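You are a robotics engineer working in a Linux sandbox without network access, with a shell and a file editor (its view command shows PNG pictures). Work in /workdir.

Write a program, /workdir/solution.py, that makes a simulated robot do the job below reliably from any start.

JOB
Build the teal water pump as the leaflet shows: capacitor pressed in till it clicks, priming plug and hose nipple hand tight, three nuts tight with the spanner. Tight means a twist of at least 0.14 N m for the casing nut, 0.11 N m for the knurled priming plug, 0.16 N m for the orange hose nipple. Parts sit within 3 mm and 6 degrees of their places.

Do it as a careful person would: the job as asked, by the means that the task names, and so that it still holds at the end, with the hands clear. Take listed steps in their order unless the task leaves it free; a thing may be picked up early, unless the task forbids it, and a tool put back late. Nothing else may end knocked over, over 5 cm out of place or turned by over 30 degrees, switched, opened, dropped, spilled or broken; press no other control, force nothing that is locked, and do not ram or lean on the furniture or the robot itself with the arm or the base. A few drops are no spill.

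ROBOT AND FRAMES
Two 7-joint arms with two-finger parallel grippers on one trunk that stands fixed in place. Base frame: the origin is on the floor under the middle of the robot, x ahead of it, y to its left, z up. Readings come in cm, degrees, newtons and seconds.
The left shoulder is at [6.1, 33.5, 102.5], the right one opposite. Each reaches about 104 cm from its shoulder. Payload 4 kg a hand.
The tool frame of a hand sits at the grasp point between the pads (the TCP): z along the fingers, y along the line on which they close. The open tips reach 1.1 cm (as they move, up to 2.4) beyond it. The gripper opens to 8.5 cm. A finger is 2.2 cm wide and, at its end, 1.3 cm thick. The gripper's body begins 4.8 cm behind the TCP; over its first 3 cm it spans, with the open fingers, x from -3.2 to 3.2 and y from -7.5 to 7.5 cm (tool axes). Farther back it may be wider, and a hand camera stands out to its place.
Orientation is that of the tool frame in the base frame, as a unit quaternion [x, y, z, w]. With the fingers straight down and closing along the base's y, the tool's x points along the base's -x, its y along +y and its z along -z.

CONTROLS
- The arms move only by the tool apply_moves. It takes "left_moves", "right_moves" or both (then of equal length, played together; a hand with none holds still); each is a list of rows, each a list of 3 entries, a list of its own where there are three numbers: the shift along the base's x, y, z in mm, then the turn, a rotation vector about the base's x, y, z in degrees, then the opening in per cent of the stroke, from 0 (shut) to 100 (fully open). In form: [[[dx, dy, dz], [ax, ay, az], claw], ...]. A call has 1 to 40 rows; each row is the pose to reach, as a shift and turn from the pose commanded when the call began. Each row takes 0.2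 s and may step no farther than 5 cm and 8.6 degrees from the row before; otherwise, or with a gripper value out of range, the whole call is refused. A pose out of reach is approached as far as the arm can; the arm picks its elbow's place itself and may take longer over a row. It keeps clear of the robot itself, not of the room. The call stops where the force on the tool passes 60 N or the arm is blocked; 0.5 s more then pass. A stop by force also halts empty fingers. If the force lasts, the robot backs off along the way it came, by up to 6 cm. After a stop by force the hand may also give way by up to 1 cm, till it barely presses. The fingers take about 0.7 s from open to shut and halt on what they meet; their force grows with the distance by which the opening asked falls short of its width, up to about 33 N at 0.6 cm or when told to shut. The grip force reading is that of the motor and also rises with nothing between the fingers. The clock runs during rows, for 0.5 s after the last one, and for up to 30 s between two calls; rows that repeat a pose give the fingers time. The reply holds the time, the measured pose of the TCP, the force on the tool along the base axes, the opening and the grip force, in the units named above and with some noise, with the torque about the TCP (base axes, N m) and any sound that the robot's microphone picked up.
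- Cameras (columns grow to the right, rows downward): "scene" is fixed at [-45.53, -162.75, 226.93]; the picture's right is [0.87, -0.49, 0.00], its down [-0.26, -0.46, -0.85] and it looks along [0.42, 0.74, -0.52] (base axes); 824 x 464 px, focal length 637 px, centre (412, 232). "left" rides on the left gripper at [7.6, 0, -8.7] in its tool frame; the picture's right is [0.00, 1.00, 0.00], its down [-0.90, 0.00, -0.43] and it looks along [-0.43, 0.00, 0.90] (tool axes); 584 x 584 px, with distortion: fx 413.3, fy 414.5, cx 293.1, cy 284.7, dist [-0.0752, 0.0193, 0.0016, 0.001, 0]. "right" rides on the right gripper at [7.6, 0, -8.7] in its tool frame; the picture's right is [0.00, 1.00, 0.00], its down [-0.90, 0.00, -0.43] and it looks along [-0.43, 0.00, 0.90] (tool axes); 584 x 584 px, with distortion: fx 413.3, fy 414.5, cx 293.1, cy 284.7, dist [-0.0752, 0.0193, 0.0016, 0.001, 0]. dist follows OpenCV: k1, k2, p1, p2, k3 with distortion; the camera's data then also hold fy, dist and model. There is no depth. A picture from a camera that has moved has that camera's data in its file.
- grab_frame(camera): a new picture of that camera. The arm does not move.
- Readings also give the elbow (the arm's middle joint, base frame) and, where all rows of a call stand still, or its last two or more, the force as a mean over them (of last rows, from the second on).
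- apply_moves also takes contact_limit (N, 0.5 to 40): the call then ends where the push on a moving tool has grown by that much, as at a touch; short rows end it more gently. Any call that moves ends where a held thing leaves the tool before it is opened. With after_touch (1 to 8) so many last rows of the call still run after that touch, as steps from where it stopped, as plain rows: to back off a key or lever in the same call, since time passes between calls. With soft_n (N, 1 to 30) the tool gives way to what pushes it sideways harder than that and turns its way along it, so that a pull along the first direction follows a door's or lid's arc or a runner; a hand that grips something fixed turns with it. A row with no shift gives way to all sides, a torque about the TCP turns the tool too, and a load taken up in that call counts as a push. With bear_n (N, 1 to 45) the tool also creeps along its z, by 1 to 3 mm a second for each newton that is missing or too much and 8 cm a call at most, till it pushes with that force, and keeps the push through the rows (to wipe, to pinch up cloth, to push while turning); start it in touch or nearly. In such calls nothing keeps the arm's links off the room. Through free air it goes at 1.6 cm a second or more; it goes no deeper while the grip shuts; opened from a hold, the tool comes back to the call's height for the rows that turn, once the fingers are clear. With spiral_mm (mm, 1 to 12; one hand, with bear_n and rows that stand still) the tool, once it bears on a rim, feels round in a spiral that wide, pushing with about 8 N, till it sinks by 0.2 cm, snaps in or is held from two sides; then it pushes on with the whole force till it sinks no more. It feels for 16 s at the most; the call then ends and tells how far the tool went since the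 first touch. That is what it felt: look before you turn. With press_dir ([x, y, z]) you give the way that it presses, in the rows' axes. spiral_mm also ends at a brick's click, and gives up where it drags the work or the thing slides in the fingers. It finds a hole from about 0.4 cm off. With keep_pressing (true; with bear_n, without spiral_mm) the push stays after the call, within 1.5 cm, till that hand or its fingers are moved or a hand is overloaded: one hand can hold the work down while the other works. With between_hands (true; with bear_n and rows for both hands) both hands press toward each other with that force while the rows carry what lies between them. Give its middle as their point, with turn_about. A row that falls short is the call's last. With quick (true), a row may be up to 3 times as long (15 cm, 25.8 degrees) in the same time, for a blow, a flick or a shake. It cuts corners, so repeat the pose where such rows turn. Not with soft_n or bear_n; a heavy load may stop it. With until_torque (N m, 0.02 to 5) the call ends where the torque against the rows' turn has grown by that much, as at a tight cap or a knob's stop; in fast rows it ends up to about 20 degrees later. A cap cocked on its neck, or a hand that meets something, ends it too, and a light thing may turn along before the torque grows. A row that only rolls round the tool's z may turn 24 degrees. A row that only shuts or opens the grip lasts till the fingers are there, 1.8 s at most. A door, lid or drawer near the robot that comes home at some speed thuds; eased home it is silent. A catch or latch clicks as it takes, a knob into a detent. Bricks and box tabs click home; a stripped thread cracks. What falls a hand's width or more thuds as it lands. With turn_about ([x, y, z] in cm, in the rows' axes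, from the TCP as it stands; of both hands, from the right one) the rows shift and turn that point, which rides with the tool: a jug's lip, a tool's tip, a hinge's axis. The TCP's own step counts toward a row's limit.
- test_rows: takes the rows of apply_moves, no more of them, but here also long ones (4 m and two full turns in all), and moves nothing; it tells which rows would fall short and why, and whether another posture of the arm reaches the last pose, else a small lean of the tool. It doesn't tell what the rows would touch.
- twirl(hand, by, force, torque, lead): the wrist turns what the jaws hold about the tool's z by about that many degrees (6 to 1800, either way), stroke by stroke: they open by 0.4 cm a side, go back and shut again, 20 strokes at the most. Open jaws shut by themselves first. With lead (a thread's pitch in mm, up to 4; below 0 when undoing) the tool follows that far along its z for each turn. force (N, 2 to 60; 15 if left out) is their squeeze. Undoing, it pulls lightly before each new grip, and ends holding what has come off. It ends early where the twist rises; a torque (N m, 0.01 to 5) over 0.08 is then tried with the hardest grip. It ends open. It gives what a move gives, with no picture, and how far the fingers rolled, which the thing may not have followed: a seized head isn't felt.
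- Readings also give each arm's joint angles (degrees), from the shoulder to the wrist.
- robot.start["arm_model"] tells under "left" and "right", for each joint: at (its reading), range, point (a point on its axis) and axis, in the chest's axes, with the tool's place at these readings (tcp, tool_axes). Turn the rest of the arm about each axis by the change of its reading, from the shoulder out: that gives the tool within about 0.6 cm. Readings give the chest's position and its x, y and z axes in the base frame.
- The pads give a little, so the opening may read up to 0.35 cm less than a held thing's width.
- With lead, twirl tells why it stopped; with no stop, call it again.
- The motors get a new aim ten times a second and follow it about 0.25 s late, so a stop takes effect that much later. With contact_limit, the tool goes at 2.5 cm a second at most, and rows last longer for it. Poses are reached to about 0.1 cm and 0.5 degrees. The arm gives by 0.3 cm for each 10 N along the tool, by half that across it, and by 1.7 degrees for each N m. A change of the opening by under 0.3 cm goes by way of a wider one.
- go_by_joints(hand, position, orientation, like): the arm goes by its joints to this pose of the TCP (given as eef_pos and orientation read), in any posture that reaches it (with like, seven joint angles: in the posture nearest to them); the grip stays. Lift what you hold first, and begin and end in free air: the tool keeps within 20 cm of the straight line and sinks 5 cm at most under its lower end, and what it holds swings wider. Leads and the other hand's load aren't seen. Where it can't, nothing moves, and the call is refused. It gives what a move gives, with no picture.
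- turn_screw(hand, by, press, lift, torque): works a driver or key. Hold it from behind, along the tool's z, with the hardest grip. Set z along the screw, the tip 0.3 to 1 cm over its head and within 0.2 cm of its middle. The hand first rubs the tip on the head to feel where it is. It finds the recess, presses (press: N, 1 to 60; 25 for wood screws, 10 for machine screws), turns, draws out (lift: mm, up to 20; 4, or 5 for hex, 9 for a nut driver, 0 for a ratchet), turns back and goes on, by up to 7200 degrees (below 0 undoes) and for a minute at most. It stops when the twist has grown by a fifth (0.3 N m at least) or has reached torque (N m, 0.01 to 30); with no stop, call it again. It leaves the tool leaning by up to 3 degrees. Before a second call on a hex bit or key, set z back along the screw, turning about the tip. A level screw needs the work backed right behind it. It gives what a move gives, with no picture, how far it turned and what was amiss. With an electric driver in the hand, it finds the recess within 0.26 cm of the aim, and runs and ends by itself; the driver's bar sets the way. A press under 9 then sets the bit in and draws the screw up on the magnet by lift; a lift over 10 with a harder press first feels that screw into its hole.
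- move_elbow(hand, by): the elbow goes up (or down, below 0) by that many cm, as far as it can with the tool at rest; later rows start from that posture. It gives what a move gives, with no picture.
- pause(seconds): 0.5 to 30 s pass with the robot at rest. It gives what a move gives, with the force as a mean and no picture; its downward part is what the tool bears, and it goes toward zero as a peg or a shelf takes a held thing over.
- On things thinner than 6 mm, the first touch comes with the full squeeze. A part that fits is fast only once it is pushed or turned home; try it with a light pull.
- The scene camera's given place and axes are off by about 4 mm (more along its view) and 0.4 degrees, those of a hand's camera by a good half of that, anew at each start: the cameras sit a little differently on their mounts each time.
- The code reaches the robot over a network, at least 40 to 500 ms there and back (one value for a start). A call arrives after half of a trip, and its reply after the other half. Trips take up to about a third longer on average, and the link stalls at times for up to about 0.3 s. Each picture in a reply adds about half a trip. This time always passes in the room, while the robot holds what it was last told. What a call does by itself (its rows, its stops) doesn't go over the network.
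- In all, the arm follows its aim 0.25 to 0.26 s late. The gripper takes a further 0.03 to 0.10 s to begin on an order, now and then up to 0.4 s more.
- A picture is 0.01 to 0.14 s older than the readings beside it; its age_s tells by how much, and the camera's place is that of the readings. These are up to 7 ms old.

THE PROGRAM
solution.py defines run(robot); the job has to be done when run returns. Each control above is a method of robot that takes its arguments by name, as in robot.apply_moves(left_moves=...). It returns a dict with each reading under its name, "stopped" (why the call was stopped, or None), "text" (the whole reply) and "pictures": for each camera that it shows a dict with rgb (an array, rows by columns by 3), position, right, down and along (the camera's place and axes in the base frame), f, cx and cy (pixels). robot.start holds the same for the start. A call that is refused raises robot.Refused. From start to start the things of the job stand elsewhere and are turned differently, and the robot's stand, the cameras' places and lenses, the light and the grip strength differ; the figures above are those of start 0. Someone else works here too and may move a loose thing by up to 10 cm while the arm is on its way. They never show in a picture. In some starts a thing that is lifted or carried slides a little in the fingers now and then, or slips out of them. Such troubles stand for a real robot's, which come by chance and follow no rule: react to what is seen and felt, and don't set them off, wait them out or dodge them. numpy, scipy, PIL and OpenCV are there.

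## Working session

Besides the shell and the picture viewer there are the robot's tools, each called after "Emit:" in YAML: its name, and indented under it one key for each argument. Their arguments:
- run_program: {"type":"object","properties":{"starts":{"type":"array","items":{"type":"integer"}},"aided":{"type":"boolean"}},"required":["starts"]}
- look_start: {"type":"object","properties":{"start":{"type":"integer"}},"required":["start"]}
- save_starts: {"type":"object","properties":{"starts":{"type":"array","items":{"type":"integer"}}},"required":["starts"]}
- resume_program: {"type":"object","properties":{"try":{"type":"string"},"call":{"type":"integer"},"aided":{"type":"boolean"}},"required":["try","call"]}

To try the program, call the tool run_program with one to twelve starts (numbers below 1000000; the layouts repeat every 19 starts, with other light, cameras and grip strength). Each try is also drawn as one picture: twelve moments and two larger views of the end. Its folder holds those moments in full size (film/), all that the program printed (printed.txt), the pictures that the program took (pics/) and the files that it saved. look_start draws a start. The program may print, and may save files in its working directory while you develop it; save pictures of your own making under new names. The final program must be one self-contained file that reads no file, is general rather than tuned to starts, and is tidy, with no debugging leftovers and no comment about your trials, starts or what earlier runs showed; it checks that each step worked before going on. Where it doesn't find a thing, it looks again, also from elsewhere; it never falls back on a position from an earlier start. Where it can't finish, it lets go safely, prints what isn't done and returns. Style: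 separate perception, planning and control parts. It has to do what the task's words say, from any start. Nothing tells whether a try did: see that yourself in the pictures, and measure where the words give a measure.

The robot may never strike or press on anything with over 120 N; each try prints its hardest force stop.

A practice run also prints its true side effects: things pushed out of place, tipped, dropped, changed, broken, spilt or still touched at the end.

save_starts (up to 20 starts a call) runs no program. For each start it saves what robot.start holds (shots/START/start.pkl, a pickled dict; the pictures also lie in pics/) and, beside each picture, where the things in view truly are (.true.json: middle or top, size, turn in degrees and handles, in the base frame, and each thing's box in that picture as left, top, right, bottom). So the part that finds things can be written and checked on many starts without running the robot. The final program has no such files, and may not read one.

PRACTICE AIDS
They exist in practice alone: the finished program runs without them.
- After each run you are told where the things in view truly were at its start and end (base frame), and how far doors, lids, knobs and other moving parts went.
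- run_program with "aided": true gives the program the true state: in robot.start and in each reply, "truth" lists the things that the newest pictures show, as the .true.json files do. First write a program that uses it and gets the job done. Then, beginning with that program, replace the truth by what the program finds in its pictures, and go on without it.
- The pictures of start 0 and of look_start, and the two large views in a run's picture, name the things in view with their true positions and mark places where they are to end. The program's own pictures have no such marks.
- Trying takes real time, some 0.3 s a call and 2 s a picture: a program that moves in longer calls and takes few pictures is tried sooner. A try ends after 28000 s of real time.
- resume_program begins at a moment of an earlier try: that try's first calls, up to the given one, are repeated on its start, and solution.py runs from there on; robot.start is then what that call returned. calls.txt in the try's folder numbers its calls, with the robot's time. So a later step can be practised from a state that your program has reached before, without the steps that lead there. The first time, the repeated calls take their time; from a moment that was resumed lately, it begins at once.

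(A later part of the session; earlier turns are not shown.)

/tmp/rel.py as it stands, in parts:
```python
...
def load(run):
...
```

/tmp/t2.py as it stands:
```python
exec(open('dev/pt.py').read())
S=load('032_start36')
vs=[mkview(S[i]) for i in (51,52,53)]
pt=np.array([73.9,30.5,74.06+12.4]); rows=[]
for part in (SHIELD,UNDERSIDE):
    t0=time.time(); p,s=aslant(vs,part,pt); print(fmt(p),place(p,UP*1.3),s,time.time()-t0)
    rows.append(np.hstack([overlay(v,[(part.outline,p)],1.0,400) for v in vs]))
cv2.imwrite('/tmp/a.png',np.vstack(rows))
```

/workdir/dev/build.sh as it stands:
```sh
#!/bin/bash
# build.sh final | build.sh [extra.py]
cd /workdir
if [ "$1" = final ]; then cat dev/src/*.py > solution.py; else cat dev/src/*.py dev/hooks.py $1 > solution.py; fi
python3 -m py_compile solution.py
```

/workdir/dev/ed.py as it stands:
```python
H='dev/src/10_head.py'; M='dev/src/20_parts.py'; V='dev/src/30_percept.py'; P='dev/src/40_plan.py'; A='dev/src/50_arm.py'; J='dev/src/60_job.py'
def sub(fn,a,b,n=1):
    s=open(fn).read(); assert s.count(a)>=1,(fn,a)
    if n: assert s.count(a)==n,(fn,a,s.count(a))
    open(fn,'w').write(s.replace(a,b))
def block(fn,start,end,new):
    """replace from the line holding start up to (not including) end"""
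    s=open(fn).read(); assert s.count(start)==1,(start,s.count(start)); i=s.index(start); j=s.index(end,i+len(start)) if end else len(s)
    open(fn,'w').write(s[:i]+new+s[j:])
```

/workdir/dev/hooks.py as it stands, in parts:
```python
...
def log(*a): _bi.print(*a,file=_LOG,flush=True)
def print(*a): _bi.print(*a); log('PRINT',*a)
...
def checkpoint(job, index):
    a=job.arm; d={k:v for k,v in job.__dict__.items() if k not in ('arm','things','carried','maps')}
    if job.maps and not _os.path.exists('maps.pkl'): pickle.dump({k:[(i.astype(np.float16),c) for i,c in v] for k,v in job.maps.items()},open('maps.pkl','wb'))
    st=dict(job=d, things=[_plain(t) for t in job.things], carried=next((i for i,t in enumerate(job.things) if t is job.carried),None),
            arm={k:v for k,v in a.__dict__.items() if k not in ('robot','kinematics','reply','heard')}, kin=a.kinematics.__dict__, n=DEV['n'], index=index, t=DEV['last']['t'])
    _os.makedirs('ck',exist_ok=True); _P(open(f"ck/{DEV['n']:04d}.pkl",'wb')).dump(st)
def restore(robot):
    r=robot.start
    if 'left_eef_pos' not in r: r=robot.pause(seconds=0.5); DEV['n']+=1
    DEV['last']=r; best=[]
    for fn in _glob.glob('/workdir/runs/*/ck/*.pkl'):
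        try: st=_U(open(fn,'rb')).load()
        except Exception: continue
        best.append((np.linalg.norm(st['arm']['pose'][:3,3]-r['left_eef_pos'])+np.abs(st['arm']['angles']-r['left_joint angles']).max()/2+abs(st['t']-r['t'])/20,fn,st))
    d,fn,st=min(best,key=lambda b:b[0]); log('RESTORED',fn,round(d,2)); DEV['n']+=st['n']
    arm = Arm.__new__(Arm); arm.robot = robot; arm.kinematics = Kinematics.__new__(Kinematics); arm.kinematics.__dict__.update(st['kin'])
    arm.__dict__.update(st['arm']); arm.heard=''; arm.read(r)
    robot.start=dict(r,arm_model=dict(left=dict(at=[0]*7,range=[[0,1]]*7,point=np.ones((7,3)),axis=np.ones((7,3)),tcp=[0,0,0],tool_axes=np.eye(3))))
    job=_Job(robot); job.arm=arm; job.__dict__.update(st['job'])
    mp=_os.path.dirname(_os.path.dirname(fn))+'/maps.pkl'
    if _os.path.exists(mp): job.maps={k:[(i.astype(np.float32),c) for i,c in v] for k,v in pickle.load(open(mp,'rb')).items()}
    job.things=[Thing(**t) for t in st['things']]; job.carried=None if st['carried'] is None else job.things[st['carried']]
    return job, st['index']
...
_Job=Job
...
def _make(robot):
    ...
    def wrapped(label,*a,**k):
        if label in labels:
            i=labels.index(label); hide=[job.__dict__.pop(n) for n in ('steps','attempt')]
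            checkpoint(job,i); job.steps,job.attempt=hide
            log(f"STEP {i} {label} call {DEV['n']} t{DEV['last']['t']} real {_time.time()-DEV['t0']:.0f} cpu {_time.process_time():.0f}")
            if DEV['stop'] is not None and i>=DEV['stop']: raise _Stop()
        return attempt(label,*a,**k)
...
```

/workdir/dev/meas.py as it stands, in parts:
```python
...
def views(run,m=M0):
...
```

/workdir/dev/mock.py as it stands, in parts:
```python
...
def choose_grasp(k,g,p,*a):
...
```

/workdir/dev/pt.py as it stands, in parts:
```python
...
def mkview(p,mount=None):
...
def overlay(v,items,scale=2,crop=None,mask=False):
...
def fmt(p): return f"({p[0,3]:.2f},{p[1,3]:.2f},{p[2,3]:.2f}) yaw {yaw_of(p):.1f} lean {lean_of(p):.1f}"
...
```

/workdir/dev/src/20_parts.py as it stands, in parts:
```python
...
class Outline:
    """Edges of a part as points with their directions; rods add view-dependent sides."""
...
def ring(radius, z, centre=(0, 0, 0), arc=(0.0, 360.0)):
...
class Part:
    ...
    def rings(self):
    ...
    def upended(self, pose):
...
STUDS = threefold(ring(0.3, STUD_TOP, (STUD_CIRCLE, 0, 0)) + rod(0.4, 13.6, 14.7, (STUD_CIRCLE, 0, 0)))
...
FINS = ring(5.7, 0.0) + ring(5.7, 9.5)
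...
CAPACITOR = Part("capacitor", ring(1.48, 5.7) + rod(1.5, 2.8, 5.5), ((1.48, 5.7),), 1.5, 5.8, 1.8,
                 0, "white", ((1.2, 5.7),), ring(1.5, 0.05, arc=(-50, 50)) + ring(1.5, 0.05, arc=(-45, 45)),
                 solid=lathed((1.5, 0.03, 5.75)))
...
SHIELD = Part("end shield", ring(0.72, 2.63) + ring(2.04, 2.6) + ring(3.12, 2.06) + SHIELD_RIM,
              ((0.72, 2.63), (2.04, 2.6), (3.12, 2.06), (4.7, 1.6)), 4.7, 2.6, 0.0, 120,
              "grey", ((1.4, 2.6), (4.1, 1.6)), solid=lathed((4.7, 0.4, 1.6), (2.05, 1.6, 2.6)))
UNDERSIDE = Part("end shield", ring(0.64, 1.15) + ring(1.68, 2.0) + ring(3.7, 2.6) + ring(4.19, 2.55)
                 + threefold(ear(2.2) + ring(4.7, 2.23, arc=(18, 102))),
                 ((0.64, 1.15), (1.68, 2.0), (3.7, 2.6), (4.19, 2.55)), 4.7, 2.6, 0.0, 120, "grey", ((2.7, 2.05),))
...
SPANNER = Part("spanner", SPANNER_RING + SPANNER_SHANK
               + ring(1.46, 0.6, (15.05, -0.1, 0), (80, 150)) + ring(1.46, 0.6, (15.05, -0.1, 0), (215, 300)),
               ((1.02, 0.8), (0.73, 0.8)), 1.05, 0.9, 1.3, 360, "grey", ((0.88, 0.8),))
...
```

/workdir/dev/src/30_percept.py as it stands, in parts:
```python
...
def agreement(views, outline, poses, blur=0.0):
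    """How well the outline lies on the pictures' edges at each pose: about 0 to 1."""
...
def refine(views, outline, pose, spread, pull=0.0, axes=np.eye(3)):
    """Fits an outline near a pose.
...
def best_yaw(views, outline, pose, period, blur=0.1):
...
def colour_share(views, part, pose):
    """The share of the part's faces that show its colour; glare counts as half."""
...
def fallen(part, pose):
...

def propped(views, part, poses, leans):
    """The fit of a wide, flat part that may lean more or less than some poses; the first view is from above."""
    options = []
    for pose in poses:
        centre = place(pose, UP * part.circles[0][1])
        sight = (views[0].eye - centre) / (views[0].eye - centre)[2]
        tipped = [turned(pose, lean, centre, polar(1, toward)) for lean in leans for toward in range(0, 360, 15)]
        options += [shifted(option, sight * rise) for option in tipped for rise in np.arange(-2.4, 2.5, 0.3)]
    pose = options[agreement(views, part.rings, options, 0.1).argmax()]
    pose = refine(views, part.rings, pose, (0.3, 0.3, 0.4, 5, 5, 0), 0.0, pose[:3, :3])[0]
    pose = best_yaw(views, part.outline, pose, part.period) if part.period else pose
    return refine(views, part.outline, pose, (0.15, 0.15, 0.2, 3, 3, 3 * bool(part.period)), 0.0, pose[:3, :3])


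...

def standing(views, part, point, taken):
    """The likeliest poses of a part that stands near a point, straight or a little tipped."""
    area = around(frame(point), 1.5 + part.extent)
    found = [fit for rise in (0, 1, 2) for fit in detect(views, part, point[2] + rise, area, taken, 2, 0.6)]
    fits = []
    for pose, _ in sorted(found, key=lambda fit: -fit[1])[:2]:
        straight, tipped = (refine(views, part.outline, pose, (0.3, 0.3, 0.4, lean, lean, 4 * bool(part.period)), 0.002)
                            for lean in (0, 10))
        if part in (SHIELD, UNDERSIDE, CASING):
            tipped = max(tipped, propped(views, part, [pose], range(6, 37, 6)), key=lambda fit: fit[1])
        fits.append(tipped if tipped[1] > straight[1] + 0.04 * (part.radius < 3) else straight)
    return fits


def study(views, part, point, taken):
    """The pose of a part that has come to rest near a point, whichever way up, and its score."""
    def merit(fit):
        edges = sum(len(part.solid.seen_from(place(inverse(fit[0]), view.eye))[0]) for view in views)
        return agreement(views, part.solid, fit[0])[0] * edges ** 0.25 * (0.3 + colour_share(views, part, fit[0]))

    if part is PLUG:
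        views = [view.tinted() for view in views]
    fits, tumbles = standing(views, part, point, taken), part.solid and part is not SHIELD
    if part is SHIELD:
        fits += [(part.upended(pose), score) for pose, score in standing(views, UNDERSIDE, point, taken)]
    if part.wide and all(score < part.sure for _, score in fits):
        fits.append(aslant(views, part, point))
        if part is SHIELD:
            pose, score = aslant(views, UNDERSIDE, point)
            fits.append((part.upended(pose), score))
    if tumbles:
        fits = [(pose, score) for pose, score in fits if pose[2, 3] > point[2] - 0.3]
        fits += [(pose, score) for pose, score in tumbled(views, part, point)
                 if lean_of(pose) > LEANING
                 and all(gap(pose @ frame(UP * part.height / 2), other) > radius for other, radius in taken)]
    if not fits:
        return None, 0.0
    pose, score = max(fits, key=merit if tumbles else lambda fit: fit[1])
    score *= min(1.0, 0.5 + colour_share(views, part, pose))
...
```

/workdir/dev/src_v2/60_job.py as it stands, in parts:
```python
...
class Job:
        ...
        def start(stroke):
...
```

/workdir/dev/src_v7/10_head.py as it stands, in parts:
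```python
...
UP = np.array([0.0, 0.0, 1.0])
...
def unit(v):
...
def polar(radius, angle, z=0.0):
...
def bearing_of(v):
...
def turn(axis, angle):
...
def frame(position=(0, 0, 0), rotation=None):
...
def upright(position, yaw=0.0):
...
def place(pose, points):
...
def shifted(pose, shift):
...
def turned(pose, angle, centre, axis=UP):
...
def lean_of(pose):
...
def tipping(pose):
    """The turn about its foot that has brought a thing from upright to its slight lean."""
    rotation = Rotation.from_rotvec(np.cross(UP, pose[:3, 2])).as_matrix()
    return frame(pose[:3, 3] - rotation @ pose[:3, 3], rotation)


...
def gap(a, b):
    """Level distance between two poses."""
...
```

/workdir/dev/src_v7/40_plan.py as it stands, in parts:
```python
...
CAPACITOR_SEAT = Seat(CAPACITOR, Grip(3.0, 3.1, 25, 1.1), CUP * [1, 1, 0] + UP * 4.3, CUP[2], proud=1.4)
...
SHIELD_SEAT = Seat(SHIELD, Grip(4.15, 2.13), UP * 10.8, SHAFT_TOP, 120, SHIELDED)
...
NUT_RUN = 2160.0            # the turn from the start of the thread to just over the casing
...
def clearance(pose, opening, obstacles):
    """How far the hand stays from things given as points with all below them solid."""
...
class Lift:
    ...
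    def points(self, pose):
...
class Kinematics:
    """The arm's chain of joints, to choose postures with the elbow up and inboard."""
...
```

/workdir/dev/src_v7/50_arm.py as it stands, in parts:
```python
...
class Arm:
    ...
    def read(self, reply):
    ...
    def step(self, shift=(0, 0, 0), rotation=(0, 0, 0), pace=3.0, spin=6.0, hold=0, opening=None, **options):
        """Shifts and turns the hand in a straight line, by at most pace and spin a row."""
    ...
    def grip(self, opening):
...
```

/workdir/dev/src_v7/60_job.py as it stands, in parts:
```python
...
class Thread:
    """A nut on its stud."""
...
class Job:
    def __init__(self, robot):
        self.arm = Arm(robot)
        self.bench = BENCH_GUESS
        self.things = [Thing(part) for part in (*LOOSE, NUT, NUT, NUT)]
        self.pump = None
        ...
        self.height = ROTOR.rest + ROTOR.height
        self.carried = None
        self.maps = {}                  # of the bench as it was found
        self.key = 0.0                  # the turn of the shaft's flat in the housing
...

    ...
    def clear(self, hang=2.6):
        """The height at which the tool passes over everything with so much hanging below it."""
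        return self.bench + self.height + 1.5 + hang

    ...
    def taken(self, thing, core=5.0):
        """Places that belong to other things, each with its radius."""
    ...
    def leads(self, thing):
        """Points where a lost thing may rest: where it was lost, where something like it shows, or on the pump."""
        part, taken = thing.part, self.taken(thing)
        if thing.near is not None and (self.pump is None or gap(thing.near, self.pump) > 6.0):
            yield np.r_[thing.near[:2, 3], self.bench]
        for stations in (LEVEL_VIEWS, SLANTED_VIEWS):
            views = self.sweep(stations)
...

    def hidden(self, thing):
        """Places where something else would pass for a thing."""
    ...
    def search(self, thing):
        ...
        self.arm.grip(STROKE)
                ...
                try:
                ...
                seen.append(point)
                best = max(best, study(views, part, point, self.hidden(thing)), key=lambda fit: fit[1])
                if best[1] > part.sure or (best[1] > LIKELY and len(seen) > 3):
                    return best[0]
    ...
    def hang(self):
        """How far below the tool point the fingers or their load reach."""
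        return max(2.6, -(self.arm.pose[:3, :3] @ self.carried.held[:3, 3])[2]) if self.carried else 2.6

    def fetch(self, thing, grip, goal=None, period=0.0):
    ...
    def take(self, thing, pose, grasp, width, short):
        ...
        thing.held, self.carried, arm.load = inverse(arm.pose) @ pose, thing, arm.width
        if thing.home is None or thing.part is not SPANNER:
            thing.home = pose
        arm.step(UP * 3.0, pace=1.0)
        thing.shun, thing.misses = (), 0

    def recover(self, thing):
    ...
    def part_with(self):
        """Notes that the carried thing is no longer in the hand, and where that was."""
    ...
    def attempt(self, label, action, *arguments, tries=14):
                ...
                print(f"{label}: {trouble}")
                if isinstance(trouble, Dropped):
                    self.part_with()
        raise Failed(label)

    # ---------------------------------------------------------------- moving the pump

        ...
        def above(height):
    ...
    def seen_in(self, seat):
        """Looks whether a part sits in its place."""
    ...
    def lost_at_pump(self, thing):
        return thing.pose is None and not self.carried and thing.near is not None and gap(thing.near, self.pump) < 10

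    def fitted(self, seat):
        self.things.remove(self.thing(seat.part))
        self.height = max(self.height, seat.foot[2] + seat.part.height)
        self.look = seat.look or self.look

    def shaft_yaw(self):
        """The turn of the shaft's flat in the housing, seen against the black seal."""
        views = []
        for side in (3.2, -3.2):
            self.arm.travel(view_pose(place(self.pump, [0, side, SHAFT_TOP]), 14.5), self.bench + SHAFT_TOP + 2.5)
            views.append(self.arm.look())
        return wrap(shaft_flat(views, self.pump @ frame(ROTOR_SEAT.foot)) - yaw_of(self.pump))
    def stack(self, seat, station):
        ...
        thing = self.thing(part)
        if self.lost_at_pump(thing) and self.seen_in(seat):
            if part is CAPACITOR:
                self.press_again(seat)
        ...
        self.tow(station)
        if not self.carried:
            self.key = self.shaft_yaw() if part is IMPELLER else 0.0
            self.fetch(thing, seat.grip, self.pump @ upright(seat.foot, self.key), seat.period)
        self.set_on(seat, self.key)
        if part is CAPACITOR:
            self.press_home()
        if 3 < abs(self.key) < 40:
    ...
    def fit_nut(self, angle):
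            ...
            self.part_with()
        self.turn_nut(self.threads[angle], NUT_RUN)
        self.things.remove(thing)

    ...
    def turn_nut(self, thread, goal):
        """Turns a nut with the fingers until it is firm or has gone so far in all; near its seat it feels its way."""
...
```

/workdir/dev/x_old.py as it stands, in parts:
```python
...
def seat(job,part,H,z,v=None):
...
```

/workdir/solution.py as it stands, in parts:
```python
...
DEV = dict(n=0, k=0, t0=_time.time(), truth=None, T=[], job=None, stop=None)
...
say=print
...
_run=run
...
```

View /tmp/a.png

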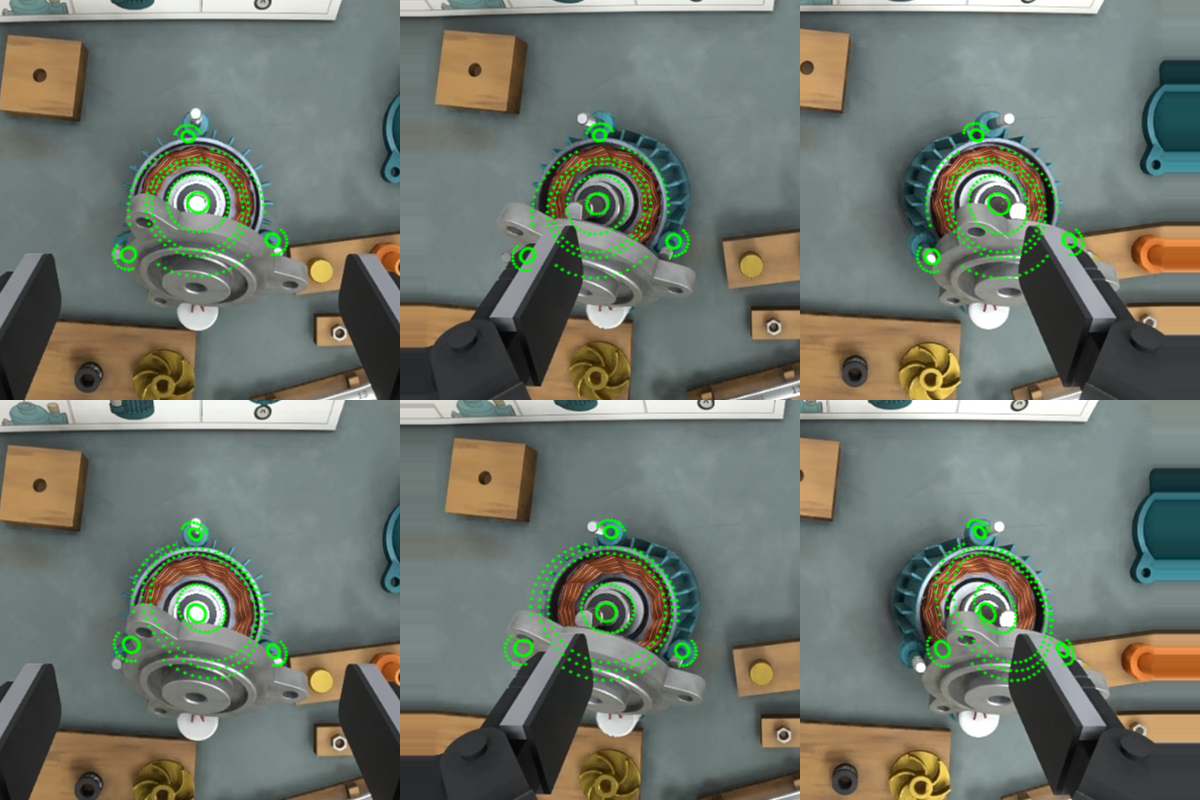

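```bash
cd /workdir; cat > /tmp/t3.py <<'EOF'
exec(open('dev/pt.py').read())
S=load('032_start36')
vs=[mkview(S[i]) for i in (51,52,53)]
best=None
for dx in (-1,0,1):
  for dz in (-1,0,1):
    R=turn([0,1,0],-51); p=frame(np.array([70.3+dx,30.4,88.2+dz])-R[:,2]*1.3,R)
    f=propped(vs,SHIELD,[p],(5,10)); print(dx,dz,fmt(f[0]),round(f[1],2))
    if best is None or f[1]>best[1]: best=f
p=best[0]; part=SHIELD
sparse = Outline(part.rings.points[::3], part.rings.tangents[::3])
for b in (0,0.1,0.15,0.2,0.3): print(b,agreement(vs[:1],sparse,p,b),agreement(vs[:1],part.rings,p,b), [agreement(vs[:1],ring(*c),p,b).round(2) for c in part.circles])
print(colour_share(vs,part,p))
cv2.imwrite('/tmp/a.png',np.hstack([overlay(v,[(part.outline,p)],2.0,460) for v in vs]))
EOF
python3 /tmp/t3.py
```

```text
-1 -1 (70.46,29.89,85.29) yaw 40.4 lean 49.5 0.21
-1 0 (71.00,30.17,87.42) yaw 40.4 lean 51.4 0.43
-1 1 (70.10,30.31,88.84) yaw 2.0 lean 47.3 0.1
0 -1 (71.02,30.17,87.46) yaw 40.2 lean 51.1 0.41
0 0 (70.97,30.52,86.86) yaw 35.1 lean 41.5 0.16
0 1 (71.01,30.17,87.48) yaw 40.4 lean 51.4 0.44
1 -1 (72.41,30.62,84.33) yaw 83.1 lean 72.9 0.18
1 0 (72.51,29.57,87.90) yaw -9.5 lean 64.3 0.14
1 1 (72.34,29.53,86.96) yaw 55.7 lean 65.7 0.16
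0 [0.40054651] [0.38359215] [array([0.34]), array([0.42]), array([0.52]), array([0.27])]
0.1 [0.40879619] [0.4036058] [array([0.35]), array([0.51]), array([0.57]), array([0.23])]
0.15 [0.40879619] [0.4036058] [array([0.35]), array([0.51]), array([0.57]), array([0.23])]
0.2 [0.44808668] [0.44494616] [array([0.36]), array([0.54]), array([0.67]), array([0.25])]
0.3 [0.53893407] [0.53571692] [array([0.36]), array([0.56]), array([0.87]), array([0.34])]
1.0
```

View /tmp/a.png

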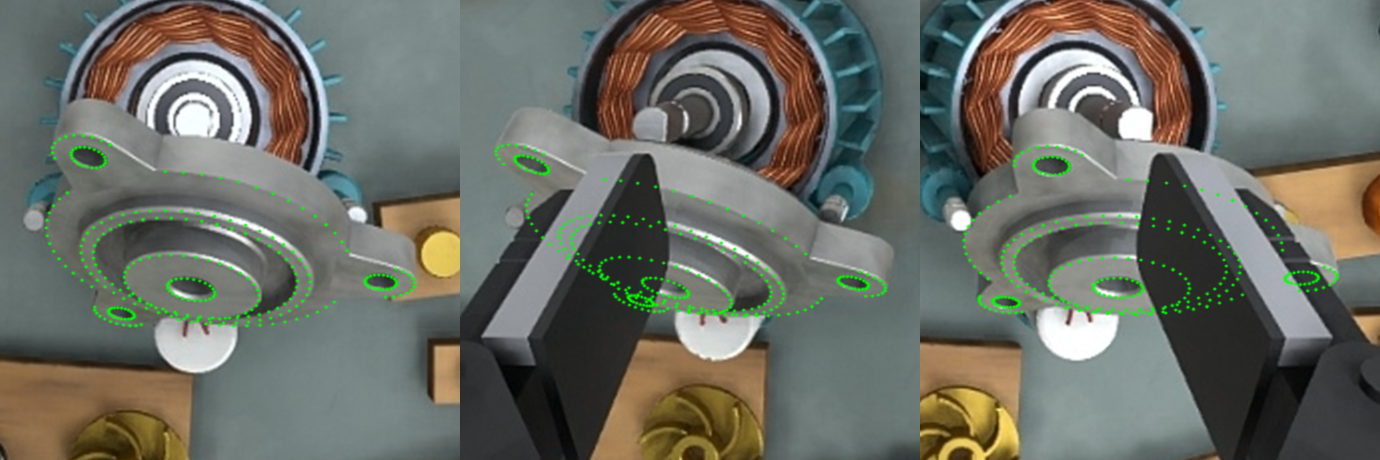

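```bash
cd /workdir; cat > /tmp/e1.py <<'EOF'
exec(open('dev/ed.py').read())
block(V,'def propped(views, part, poses, leans):','def standing(views','''def propped(views, part, pose, leans):
    """The fit of a wide, flat part that may lean more or less than a pose; the first view is from above."""
    centre = place(pose, UP * part.circles[0][1])
    sight = (views[0].eye - centre) / (views[0].eye - centre)[2]
    tipped = [turned(pose, lean, centre, polar(1, toward)) for lean in leans for toward in range(0, 360, 15)]
    options = [shifted(option, sight * rise) for option in tipped for rise in np.arange(-2.4, 2.5, 0.3)]
    pose = options[agreement(views, part.rings, options, 0.1).argmax()]
    pose = refine(views, part.rings, pose, (0.3, 0.3, 0.4, 5, 5, 0), 0.0, pose[:3, :3])[0]
    pose = best_yaw(views, part.outline, pose, part.period) if part.period else pose
    return refine(views, part.outline, pose, (0.15, 0.15, 0.2, 3, 3, 3 * bool(part.period)), 0.0, pose[:3, :3])


def aslant(views, part, point):
    """The fit of a wide, flat part that rests round a point at any lean; the first view is from above."""
    def openness(poses):
        """Seen edge on, its circles would fit any straight line."""
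        return np.clip(5 * (unit(views[0].eye - poses[..., :3, 3]) * poses[..., :3, 2]).sum(-1) - 1.2, 0, 1)

    sparse, top = Outline(part.rings.points[::4], part.rings.tangents[::4]), UP * part.circles[0][1]
    steps = np.arange(-6.0, 6.1, 0.3)
    middles = point + np.array(list(itertools.product(steps, steps, (1.5, 4.5))))
    poses, scores = [], []
    for lean, toward in itertools.product(range(5, 70, 10), range(0, 360, 15)):
        options = np.tile(frame(rotation=turn(polar(1, toward), lean)), (len(middles), 1, 1))
        options[:, :3, 3] = middles - options[0, :3, :3] @ top
        fit = agreement(views[:1], sparse, options, 0.15) * openness(options)
        best = np.argsort(-fit)[:12]
        poses += list(options[best])
        scores += list(fit[best] * [0.3 + colour_share(views[:1], part, pose) for pose in options[best]])
    likely = []
    for pose in (poses[index] for index in np.argsort(scores)[::-1]):
        if len(likely) < 12 and all(gap(pose @ frame(top), other @ frame(top)) > 1.0 for other in likely):
            likely.append(pose)
    fits = [propped(views, part, pose, (4, 9)) for pose in likely]
    return max(((pose, score * openness(pose)) for pose, score in fits), key=lambda fit: fit[1])


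''')
sub(V,'propped(views, part, [pose], range(6, 37, 6))','propped(views, part, pose, range(6, 37, 6))')
EOF
python3 /tmp/e1.py; sed -i 's/pt=np.array(\[73.9,30.5,74.06+12.4\])/pt=np.array([71.4,30.5,74.06+12.4])/' /tmp/t2.py; python3 /tmp/t2.py
```

```text
(71.01,30.17,87.48) yaw 40.4 lean 51.4 [70.01780071 30.37772417 88.28923612] 0.4367952278074865 26.1062593460083
(71.90,29.82,88.08) yaw 45.6 lean 55.2 [70.86346784 30.06710402 88.81811606] 0.2357398674219521 17.505430698394775
```

```bash
cd /workdir; cat > /tmp/e1.py <<'EOF'
exec(open('dev/ed.py').read())
sub(V,'''    if part.wide and all(score < part.sure for _, score in fits):
        fits.append(aslant(views, part, point))
        if part is SHIELD:
            pose, score = aslant(views, UNDERSIDE, point)
            fits.append((part.upended(pose), score))
''','''    if steep and part.wide and all(score < part.sure for _, score in fits):
        fits.append(aslant(views, part, point))
        if part is SHIELD and fits[-1][1] < part.sure:
            pose, score = aslant(views, UNDERSIDE, point)
            fits.append((part.upended(pose), score))
''')
sub(V,'''def study(views, part, point, taken):
    """The pose of a part that has come to rest near a point, whichever way up, and its score."""
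''','''def study(views, part, point, taken, steep=False):
    """The pose of a part that has come to rest near a point, whichever way up, and its score.

    steep: whether there is something high for it to lean on.
    """
''')
sub(V,'''    middles = point + np.array(list(itertools.product(steps, steps, (1.5, 4.5))))
''','''    middles = point + top + np.array(list(itertools.product(steps, steps, (-1.0, 2.0))))
''')
sub(V,'''    return max(((pose, score * openness(pose)) for pose, score in fits), key=lambda fit: fit[1])
''','''    fits = [(pose, score * openness(pose) * (1 + lean_of(pose) / 250)) for pose, score in fits]
    return max(fits, key=lambda fit: fit[1])
''')
sub(H,'''    """The turn about its foot that has brought a thing from upright to its slight lean."""
    rotation = Rotation.from_rotvec(np.cross(UP, pose[:3, 2])).as_matrix()
''','''    """The turn about its foot that has brought a thing from upright to its lean."""
    rotation = turn(polar(1, bearing_of(pose[:3, 2]) + 90), lean_of(pose))
''')
sub(J,'''        self.carried = None
        self.maps = {} ''','''        self.headroom = 0.0             # for a thing that may have fallen on the pump
        self.carried = None
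        self.maps = {} ''')
sub(J,'return self.bench + self.height + 1.5 + hang','return self.bench + self.height + self.headroom + 1.5 + hang')
sub(J,'''        part, taken = thing.part, self.taken(thing)
        if thing.near is not None and''','''        part, taken = thing.part, self.taken(thing)
        if part.wide and self.headroom:
            yield self.pump[:3, 3] + [-2.5, 0.0, self.height - 4.0]
        if thing.near is not None and''')
sub(J,'''                best = max(best, study(views, part, point, self.hidden(thing)), key=lambda fit: fit[1])
''','''                steep = self.pump is not None and gap(frame(point), self.pump) < 11.0 and len(seen) < 8
                best = max(best, study(views, part, point, self.hidden(thing), steep), key=lambda fit: fit[1])
''')
sub(J,'''        return max(2.6, -(self.arm.pose[:3, :3] @ self.carried.held[:3, 3])[2]) if self.carried else 2.6
''','''        if not self.carried:
            return 2.6
        pose = self.arm.pose @ self.carried.held
        sag = self.carried.part.extent * np.sin(np.radians(lean_of(pose))) * (lean_of(pose) > 20)
        return max(2.6, self.arm.pose[2, 3] - pose[2, 3] + min(sag, 6.0))
''')
sub(J,'''        if thing.home is None or thing.part is not SPANNER:
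            thing.home = pose
        arm.step(UP * 3.0, pace=1.0)
        thing.shun, thing.misses = (), 0
''','''        on_pump = pose[2, 3] > self.bench + 6.0 and not fallen(thing.part, pose)
        if thing.home is None or not (thing.part is SPANNER or on_pump):
            thing.home = pose
        arm.step(UP * 3.0, pace=1.0)
        thing.shun, thing.misses, self.headroom = (), 0, 0.0
''')
sub(J,'''                if isinstance(trouble, Dropped):
                    self.part_with()
''','''                if isinstance(trouble, Dropped):
                    thing = self.carried
                    self.part_with()
                    self.headroom = min(thing.part.extent, 4.0) * self.lost_at_pump(thing)
''')
sub(J,'''        return thing.pose is None and not self.carried and thing.near is not None and gap(thing.near, self.pump) < 10

    def fitted(self, seat):
        self.things.remove(self.thing(seat.part))
''','''        return thing.pose is None and not self.carried and thing.near is not None and gap(thing.near, self.pump) < 10

    def landed_in(self, seat):
        """Looks whether a part that was lost from sight at the pump has come into its place."""
        try:
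            return self.lost_at_pump(self.thing(seat.part)) and self.seen_in(seat)
        except Failed:
            return False

    def fitted(self, seat):
        self.things.remove(self.thing(seat.part))
        self.headroom = 0.0
''')
sub(J,'        if self.lost_at_pump(thing) and self.seen_in(seat):\n','        if self.landed_in(seat):\n')
sub(J,'''        self.turn_nut(self.threads[angle], NUT_RUN)
''','''        self.headroom = 0.0
        self.turn_nut(self.threads[angle], NUT_RUN)
''')
K='dev/hooks.py'
sub(K,"    st=dict(job=d,","    d['threads']={k:dict(v.__dict__) for k,v in job.threads.items()}\n    st=dict(job=d,")
sub(K,"job=_Job(robot); job.arm=arm; job.__dict__.update(st['job'])","job=_Job(robot); job.arm=arm; job.__dict__.update(st['job']); job.threads={k:Thread(**v) for k,v in job.threads.items()}")
sub(K,"            checkpoint(job,i); job.steps,job.attempt=hide\n","            try: checkpoint(job,i)\n            except Exception as e: log('CKFAIL',repr(e))\n            job.steps,job.attempt=hide\n")
EOF
python3 /tmp/e1.py; cat dev/mock.py | head -60; cat > /tmp/t4.py <<'EOF'
exec(open('dev/pt.py').read())
st=pickle.load(open('shots/17/start.pkl','rb'))
kin=Kinematics(st['arm_model']['left'],np.array(st['chest position']))
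pump=upright((73.9,30.46,74.06),0.4)
obst=np.vstack([place(pump,(FINS+STUDS+ring(1.5,16.4)).points),place(pump,CAPACITOR.body*[1.2,1.2,1]+CAPACITOR_SEAT.foot)])
for toward,lean in ((168,51),(180,30),(130,40),(-120,45),(90,30),(0,20),(180,65)):
    R=turn(polar(1,toward+90),lean)@turn(UP,40); pose=frame((71.01,30.17,87.48),R)
    try:
        y,t=choose_grasp(kin,SHIELD_SEAT.grip,pose,obst,pump@upright(SHIELD_SEAT.foot),120)
        g=tipping(pose)@SHIELD_SEAT.grip.pose(pose[:3,3],y,t); print(toward,lean,y,t,fmt(g),np.round(g[:3,2]@pose[:3,2],4),clearance(g,5.75,obst))
    except Failed as e: print(toward,lean,e)
EOF
python3 /tmp/t4.py
```

```text
# kinematic mock: checks code paths, reach and elbow on all layouts.  python3 dev/mock.py 0 1 2
import sys,json,pickle,glob,types
exec(open('/workdir/dev/pt.py').read())
def stack_locals(name):
    f=sys._getframe()
    while f:
        if f.f_code.co_name==name: return f.f_locals
        f=f.f_back
class Mock:
    class Refused(Exception): pass
    def __init__(s,k):
        s.start=pickle.load(open(f'/workdir/shots/{k}/start.pkl','rb')); st=s.start
        s.kin=Kinematics(st['arm_model']['left'],np.array(st['chest position']))
        s.q=np.array(st['left_joint angles']); s.pose=frame(st['left_eef_pos'],Rotation.from_quat(st['left_orientation']).as_matrix()); s.w=8.5; s.n=0; s.rows=0; s.elbow=0; s.stretch=(0,''); s.tw=0; s.wrist=(0,'')
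        seen={}
        for fn in glob.glob(f'/workdir/shots/{k}/pics/*.true.json'):
            for t in json.load(open(fn))['things']: seen[(t['name'],tuple(t['centre']))]=t
        s.world=true_poses(types.SimpleNamespace(truth=list(seen.values())))
        have=[q for q,p in s.world]
        for q,p in ((SPANNER,upright((52,15.7,75.3),-85)),(CAPACITOR,upright((69,4,75.8))),(NIPPLE,upright((70,11,74.9))),(PLUG,upright((70,17,75))),(CASING,upright((82,14,74))),(ROTOR,upright((80,56,75.6)))):
            if q not in have: s.world.append((q,p))
        s.world+=[(NUT,upright((62,y,75.2))) for y in (10,14.5,19)[:3-have.count(NUT)]]
    def reply(s,stopped=None,text=''):
        s.n+=1
        return {'left_eef_pos':s.pose[:3,3].copy(),'left_orientation':Rotation.from_matrix(s.pose[:3,:3]).as_quat(),'left_width':s.w,'left_joint angles':s.q,'left_force':[0,0,-3 if stack_locals('start_thread') and not stack_locals('set_on') else 0],'left_wrist_torque':[0,0,s.tw],'stopped':stopped,'text':text+' snap'}
    def goto(s,p):
        for _ in range(4): s.q=s.q+s.kin.correction(s.q,p,1)[0]
        s.pose=p; pts=s.kin.forward(s.q)[1]; s.elbow=max(s.elbow,pts[3,1]); s.wrist=max(s.wrist,(round(pts[5,1],1),LABEL[0]) if s.n>26 else (0,'')); s.stretch=max(s.stretch,(round(float(np.linalg.norm(place(p,[0,0,-WRIST_BACK])-s.kin.shoulder)),1),LABEL[0]))
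        if pts[5,1]>54.5 and "-v" in sys.argv: print(LABEL[0],[f.function for f in __import__("inspect").stack()[3:8]],fmt(p),np.round(pts[5],1))
        if (s.q<s.kin.range[:,0]).any() or (s.q>s.kin.range[:,1]).any(): s.lim=getattr(s,'lim',0)+1; s.lim<3 and print('JOINT LIMIT',LABEL[0],np.round(s.q))
    def go_by_joints(s,hand,position,orientation,like=None):
        if hand=='left': s.q=np.array(like); s.goto(frame(position,Rotation.from_quat(orientation).as_matrix()))
        return s.reply()
    def move_elbow(s,**k): print('ELBOW',LABEL[0]); return s.reply()
    def pause(s,seconds): return s.reply()
    def grab_frame(s,camera): return {'pictures':{'left':None}}
    def twirl(s,**k): return s.reply('the twist rose to the torque','rose to the torque')
    def apply_moves(s,left_moves,**k):
        assert 1<=len(left_moves)<=40,len(left_moves); base=s.pose; prev=base; g=3 if k.get('quick') else 1; s.rows+=len(left_moves)
        so=stack_locals('set_on'); job=JOB[0]
        for d,r,c in left_moves:
            p=frame(base[:3,3]+np.array(d)/10,Rotation.from_rotvec(r,degrees=True).as_matrix()@base[:3,:3])
            assert np.linalg.norm((p-prev)[:3,3])<=5*g and np.linalg.norm(turn_between(prev,p))<=8.6*g,(LABEL,np.linalg.norm(turn_between(prev,p)))
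            if so and 'depth' in so and 'contact_limit' in k and (p@job.carried.held)[2,3]-74<so['depth']: return s.reply("force changed; row's line")
            prev=p; s.goto(p); w=c*0.085; f=stack_locals('take')
            floor=job.arm.load or (1.3 if stack_locals('turn_nut') else 3.68 if stack_locals('haul') else f['width'] if f else 0)
            s.w=max(w,floor)
        pl=stack_locals('pull'); s.tw=0; tn=stack_locals('turn_nut')
        if tn and tn['thread'].turn>2195: s.tw=0.1
        if pl and (job.spanner_turn>20 or len(job.spanner_turns)>2): s.tw=0.3
        return s.reply()
class View:
    def __init__(s,p,tool,w,m): s.tool=tool
    def correct(s,m): pass
def calibrate(v): return np.eye(4)
def detect(views,part,foot,area,taken=(),**k):
    job=JOB[0]
    if part.name in('pump','housing') and job.pump is not None: return [(job.pump,0.8)]
    return [(p,0.8) for q,p in job.arm.robot.world if q is part and area[0]<p[0,3]<area[1] and area[2]<p[1,3]<area[3] and all(gap(p,o)>r for o,r in taken)]
def refine(v,o,p,*a): return p,0.8
168 51 -10.0 0.0 (67.68,30.88,90.23) yaw -8.8 lean 129.0 -1.0 0.7027142905524677
180 30 0.0 0.0 (68.82,30.17,91.27) yaw 0.0 lean 150.0 -1.0 0.7799070479598669
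130 40 -50.0 0.0 (69.20,32.32,90.83) yaw -50.0 lean 140.0 -1.0 0.6467292312748043
-120 45 70.0 0.0 (69.46,27.49,90.57) yaw 74.0 lean 135.0 -1.0 0.7145028030837118
90 30 -40.0 0.0 (71.01,32.36,91.27) yaw -36.0 lean 150.0 -1.0 0.6469643517393392
0 20 0.0 20.0 (72.00,30.17,92.03) yaw -0.0 lean 180.0 -0.9397 1.083391627234775
180 65 0.0 0.0 (67.05,30.17,89.33) yaw 0.0 lean 115.0 -1.0 1.5099561743532122
```

```bash
cd /workdir; W=170 dev/sl.sh 032_start7 "INJECT invert" 0 700 | grep -v "go_by\|\[[0-9]*\] \[\|picture [0-9]* $" | awk '/^GOT/{print;exit}{print}' | cut -c1-170 | head -60
```

```text
INJECT invert
#130 picture 18 T bearing [54.3,42.8,75.5] y-82.0 t0; shield [68.9,53.2,75.3] y-78.0 t180; seal [55.1,36.8,75.7] y-81.0 t0; impeller [56.1,29.9,75.7] y-81.0 t0; board [54
#135 picture 19 T lead [62.4,-29.2,74.2] yNone tNone
#140 picture 20 T gasket [52.4,51.6,76.1] y-83.0 t0
    search study end shield at [71.8 53.1 74.1] -> (69.93,53.30,76.68) y-47.9 l179.8 axis b-135 mid [69.92 53.3  75.38] s0.82
    turn_over choose_lift [68.01 51.   77.87] yaw -48 tilt 14 w3.5 set 79 cost 4
    turn_over choose_spot (68.31,40.03,79.09) y0.0 l101.0
    topple TOPPLED
#187 picture 25 T bearing [53.9,43.1,75.5] y-86.0 t0; shield [77.6,41.2,75.3] y-49.0 t180
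    search study end shield at [66.3 42.9 74.1] -> (74.71,38.57,77.57) y40.0 l151.2 axis b-156 mid [74.13 38.32 76.43] s0.08
    leads detect end shield (78.53,41.69,74.07) y-19.2 l0.0 s0.38 | (88.87,57.66,74.07) y-26.5 l0.0 s0.11
    leads novelties [[77.8, 41.2], [76.3, 40.6], [53.5, 43.1], [53.2, 43.1], [50.2, 48.4], [49.7, 49.0], [54.7, 36.5], [68.5, 25.9], [54.7, 27.7], [72.8, 2.3]]
    search study end shield at [77.8 41.2 74.1] -> (78.33,41.77,76.65) y-19.2 l179.9 axis b-89 mid [78.33 41.76 75.35] s0.80
    turn_over choose_lift [75.34 41.62 77.82] yaw 101 tilt 14 w3.5 set 79 cost 4
    turn_over choose_spot (71.31,44.47,79.09) y0.0 l101.0
    topple TOPPLED
#276 picture 39 T rotor [84.9,55.2,82.3] y-70.0 t0; shield [81.6,46.4,75.3] y-179.0 t180; rest [84.9,55.2,75.3] y-70.0 t0
    search study end shield at [69.1 41.6 74.1] -> (76.49,42.23,77.44) y35.4 l174.0 axis b23 mid [76.61 42.29 76.15] s0.05
    leads detect end shield (81.16,45.49,74.07) y-36.6 l0.0 s0.29 | (88.58,57.49,74.07) y-59.5 l0.0 s0.11
    leads novelties [[81.2, 46.6], [77.8, 43.4], [53.5, 43.1], [53.2, 43.1], [50.3, 48.4], [49.7, 49.0], [54.7, 36.5], [68.5, 25.9], [54.7, 27.7], [72.8, 2.2]]
    search study end shield at [81.2 46.6 74.1] -> (81.67,45.31,76.66) y-29.1 l179.9 axis b-76 mid [81.67 45.3  75.36] s0.82
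    turn_over choose_lift [79.63 47.56 77.87] yaw -149 tilt 20 w3.5 set 73 cost 6
    turn_over choose_spot (74.26,43.03,79.26) y0.0 l107.0
    topple TOPPLED
#364 picture 53 T rotor [85.0,55.3,82.3] y-68.0 t0; shield [82.6,45.3,75.3] y-34.0 t180; rest [85.0,55.3,75.3] y-68.0 t0
    search study end shield at [72.4 45.9 74.1] -> (80.39,46.96,76.68) y26.4 l176.2 axis b178 mid [80.3  46.96 75.38] s0.13
    leads detect end shield (82.62,45.85,74.07) y-12.3 l0.0 s0.30 | (89.02,57.83,74.07) y56.5 l0.0 s0.11
    leads novelties [[82.1, 47.3], [78.1, 47.5], [53.5, 43.1], [53.2, 43.1], [50.2, 48.4], [49.7, 49.0], [54.7, 36.5], [68.5, 26.0], [54.7, 27.7], [72.8, 2.3]]
    search study end shield at [82.1 47.3 74.1] -> (83.19,46.00,76.66) y-4.5 l179.7 axis b-87 mid [83.19 46.   75.36] s0.81
    turn_over choose_lift [80.78 47.79 77.82] yaw -134 tilt 14 w3.5 set 79 cost 6
    turn_over choose_spot (74.31,43.03,79.10) y0.0 l101.0
    topple TOPPLED
#447 picture 67 T shield [70.8,45.3,75.3] y89.0 t0
    search study end shield at [72.2 46.  74.1] -> (71.81,45.23,74.07) y58.9 l0.0 axis b0 mid [71.81 45.23 75.37] s0.83
    fetch choose_grasp (np.float64(0.0), 0.0)
    spot detect end shield (71.83,45.25,74.07) y58.9 l0.0 s0.76
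#482 picture 75 T shield [70.8,45.3,78.1] y89.0 t0
    check_hold in_hand end shield (71.85,45.19,76.96) y58.9 l0.2 change p[-0.08 -0.04  0.01] r[-0.2 -0.   0.1] s0.66
GOT end shield (71.85,45.19,76.96) y58.9 l0.2 mid [71.86 45.19 78.26] call 482
```

```bash
cd /workdir; cat > dev/e.py <<'EOF'
def body(robot):
    DEV['limit']=6300
    variant='B' if int(sum(robot.start['left_eef_pos'])*100)%8<3 else 'A'; say('VARIANT',variant)
    if variant=='B':
        f=_Job.turn_nut
        def g(s,thread,goal): return f(s,thread,goal+30 if goal==NUT_RUN and len(s.threads)==1 else goal)
        _Job.turn_nut=g
    _run(robot)
DEV['body']=body
EOF
dev/build.sh dev/e.py && python3 dev/mock.py 1 | tail -3; python3 - <<'EOF'
import runpy,types,os,numpy as np
os.chdir('/tmp'); g=runpy.run_path('/workdir/solution.py')
import pickle
st=pickle.load(open('/workdir/shots/1/start.pkl','rb'))
class R: start=st; Refused=Exception
G=g['checkpoint'].__globals__
print('globals alive',len(G))
job=G['_Job'](R()); job.threads[0.0]=G['Thread'](np.zeros(3),0.0); G['DEV']['last']=st
G['checkpoint'](job,3); print('ok',os.listdir('/tmp/ck'))
EOF
```

```text
start 1 15: The pump is built.
   calls 741 rows 3815 elbow 38.3 wrist (np.float64(55.3), 'fitting the casing') stretch (72.3, 'turning the nuts finger tight') [24.0, 24.0, 24.0, 3.0, 3.0] cpu 32
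globals alive 250
ok ['0000.pkl']
```

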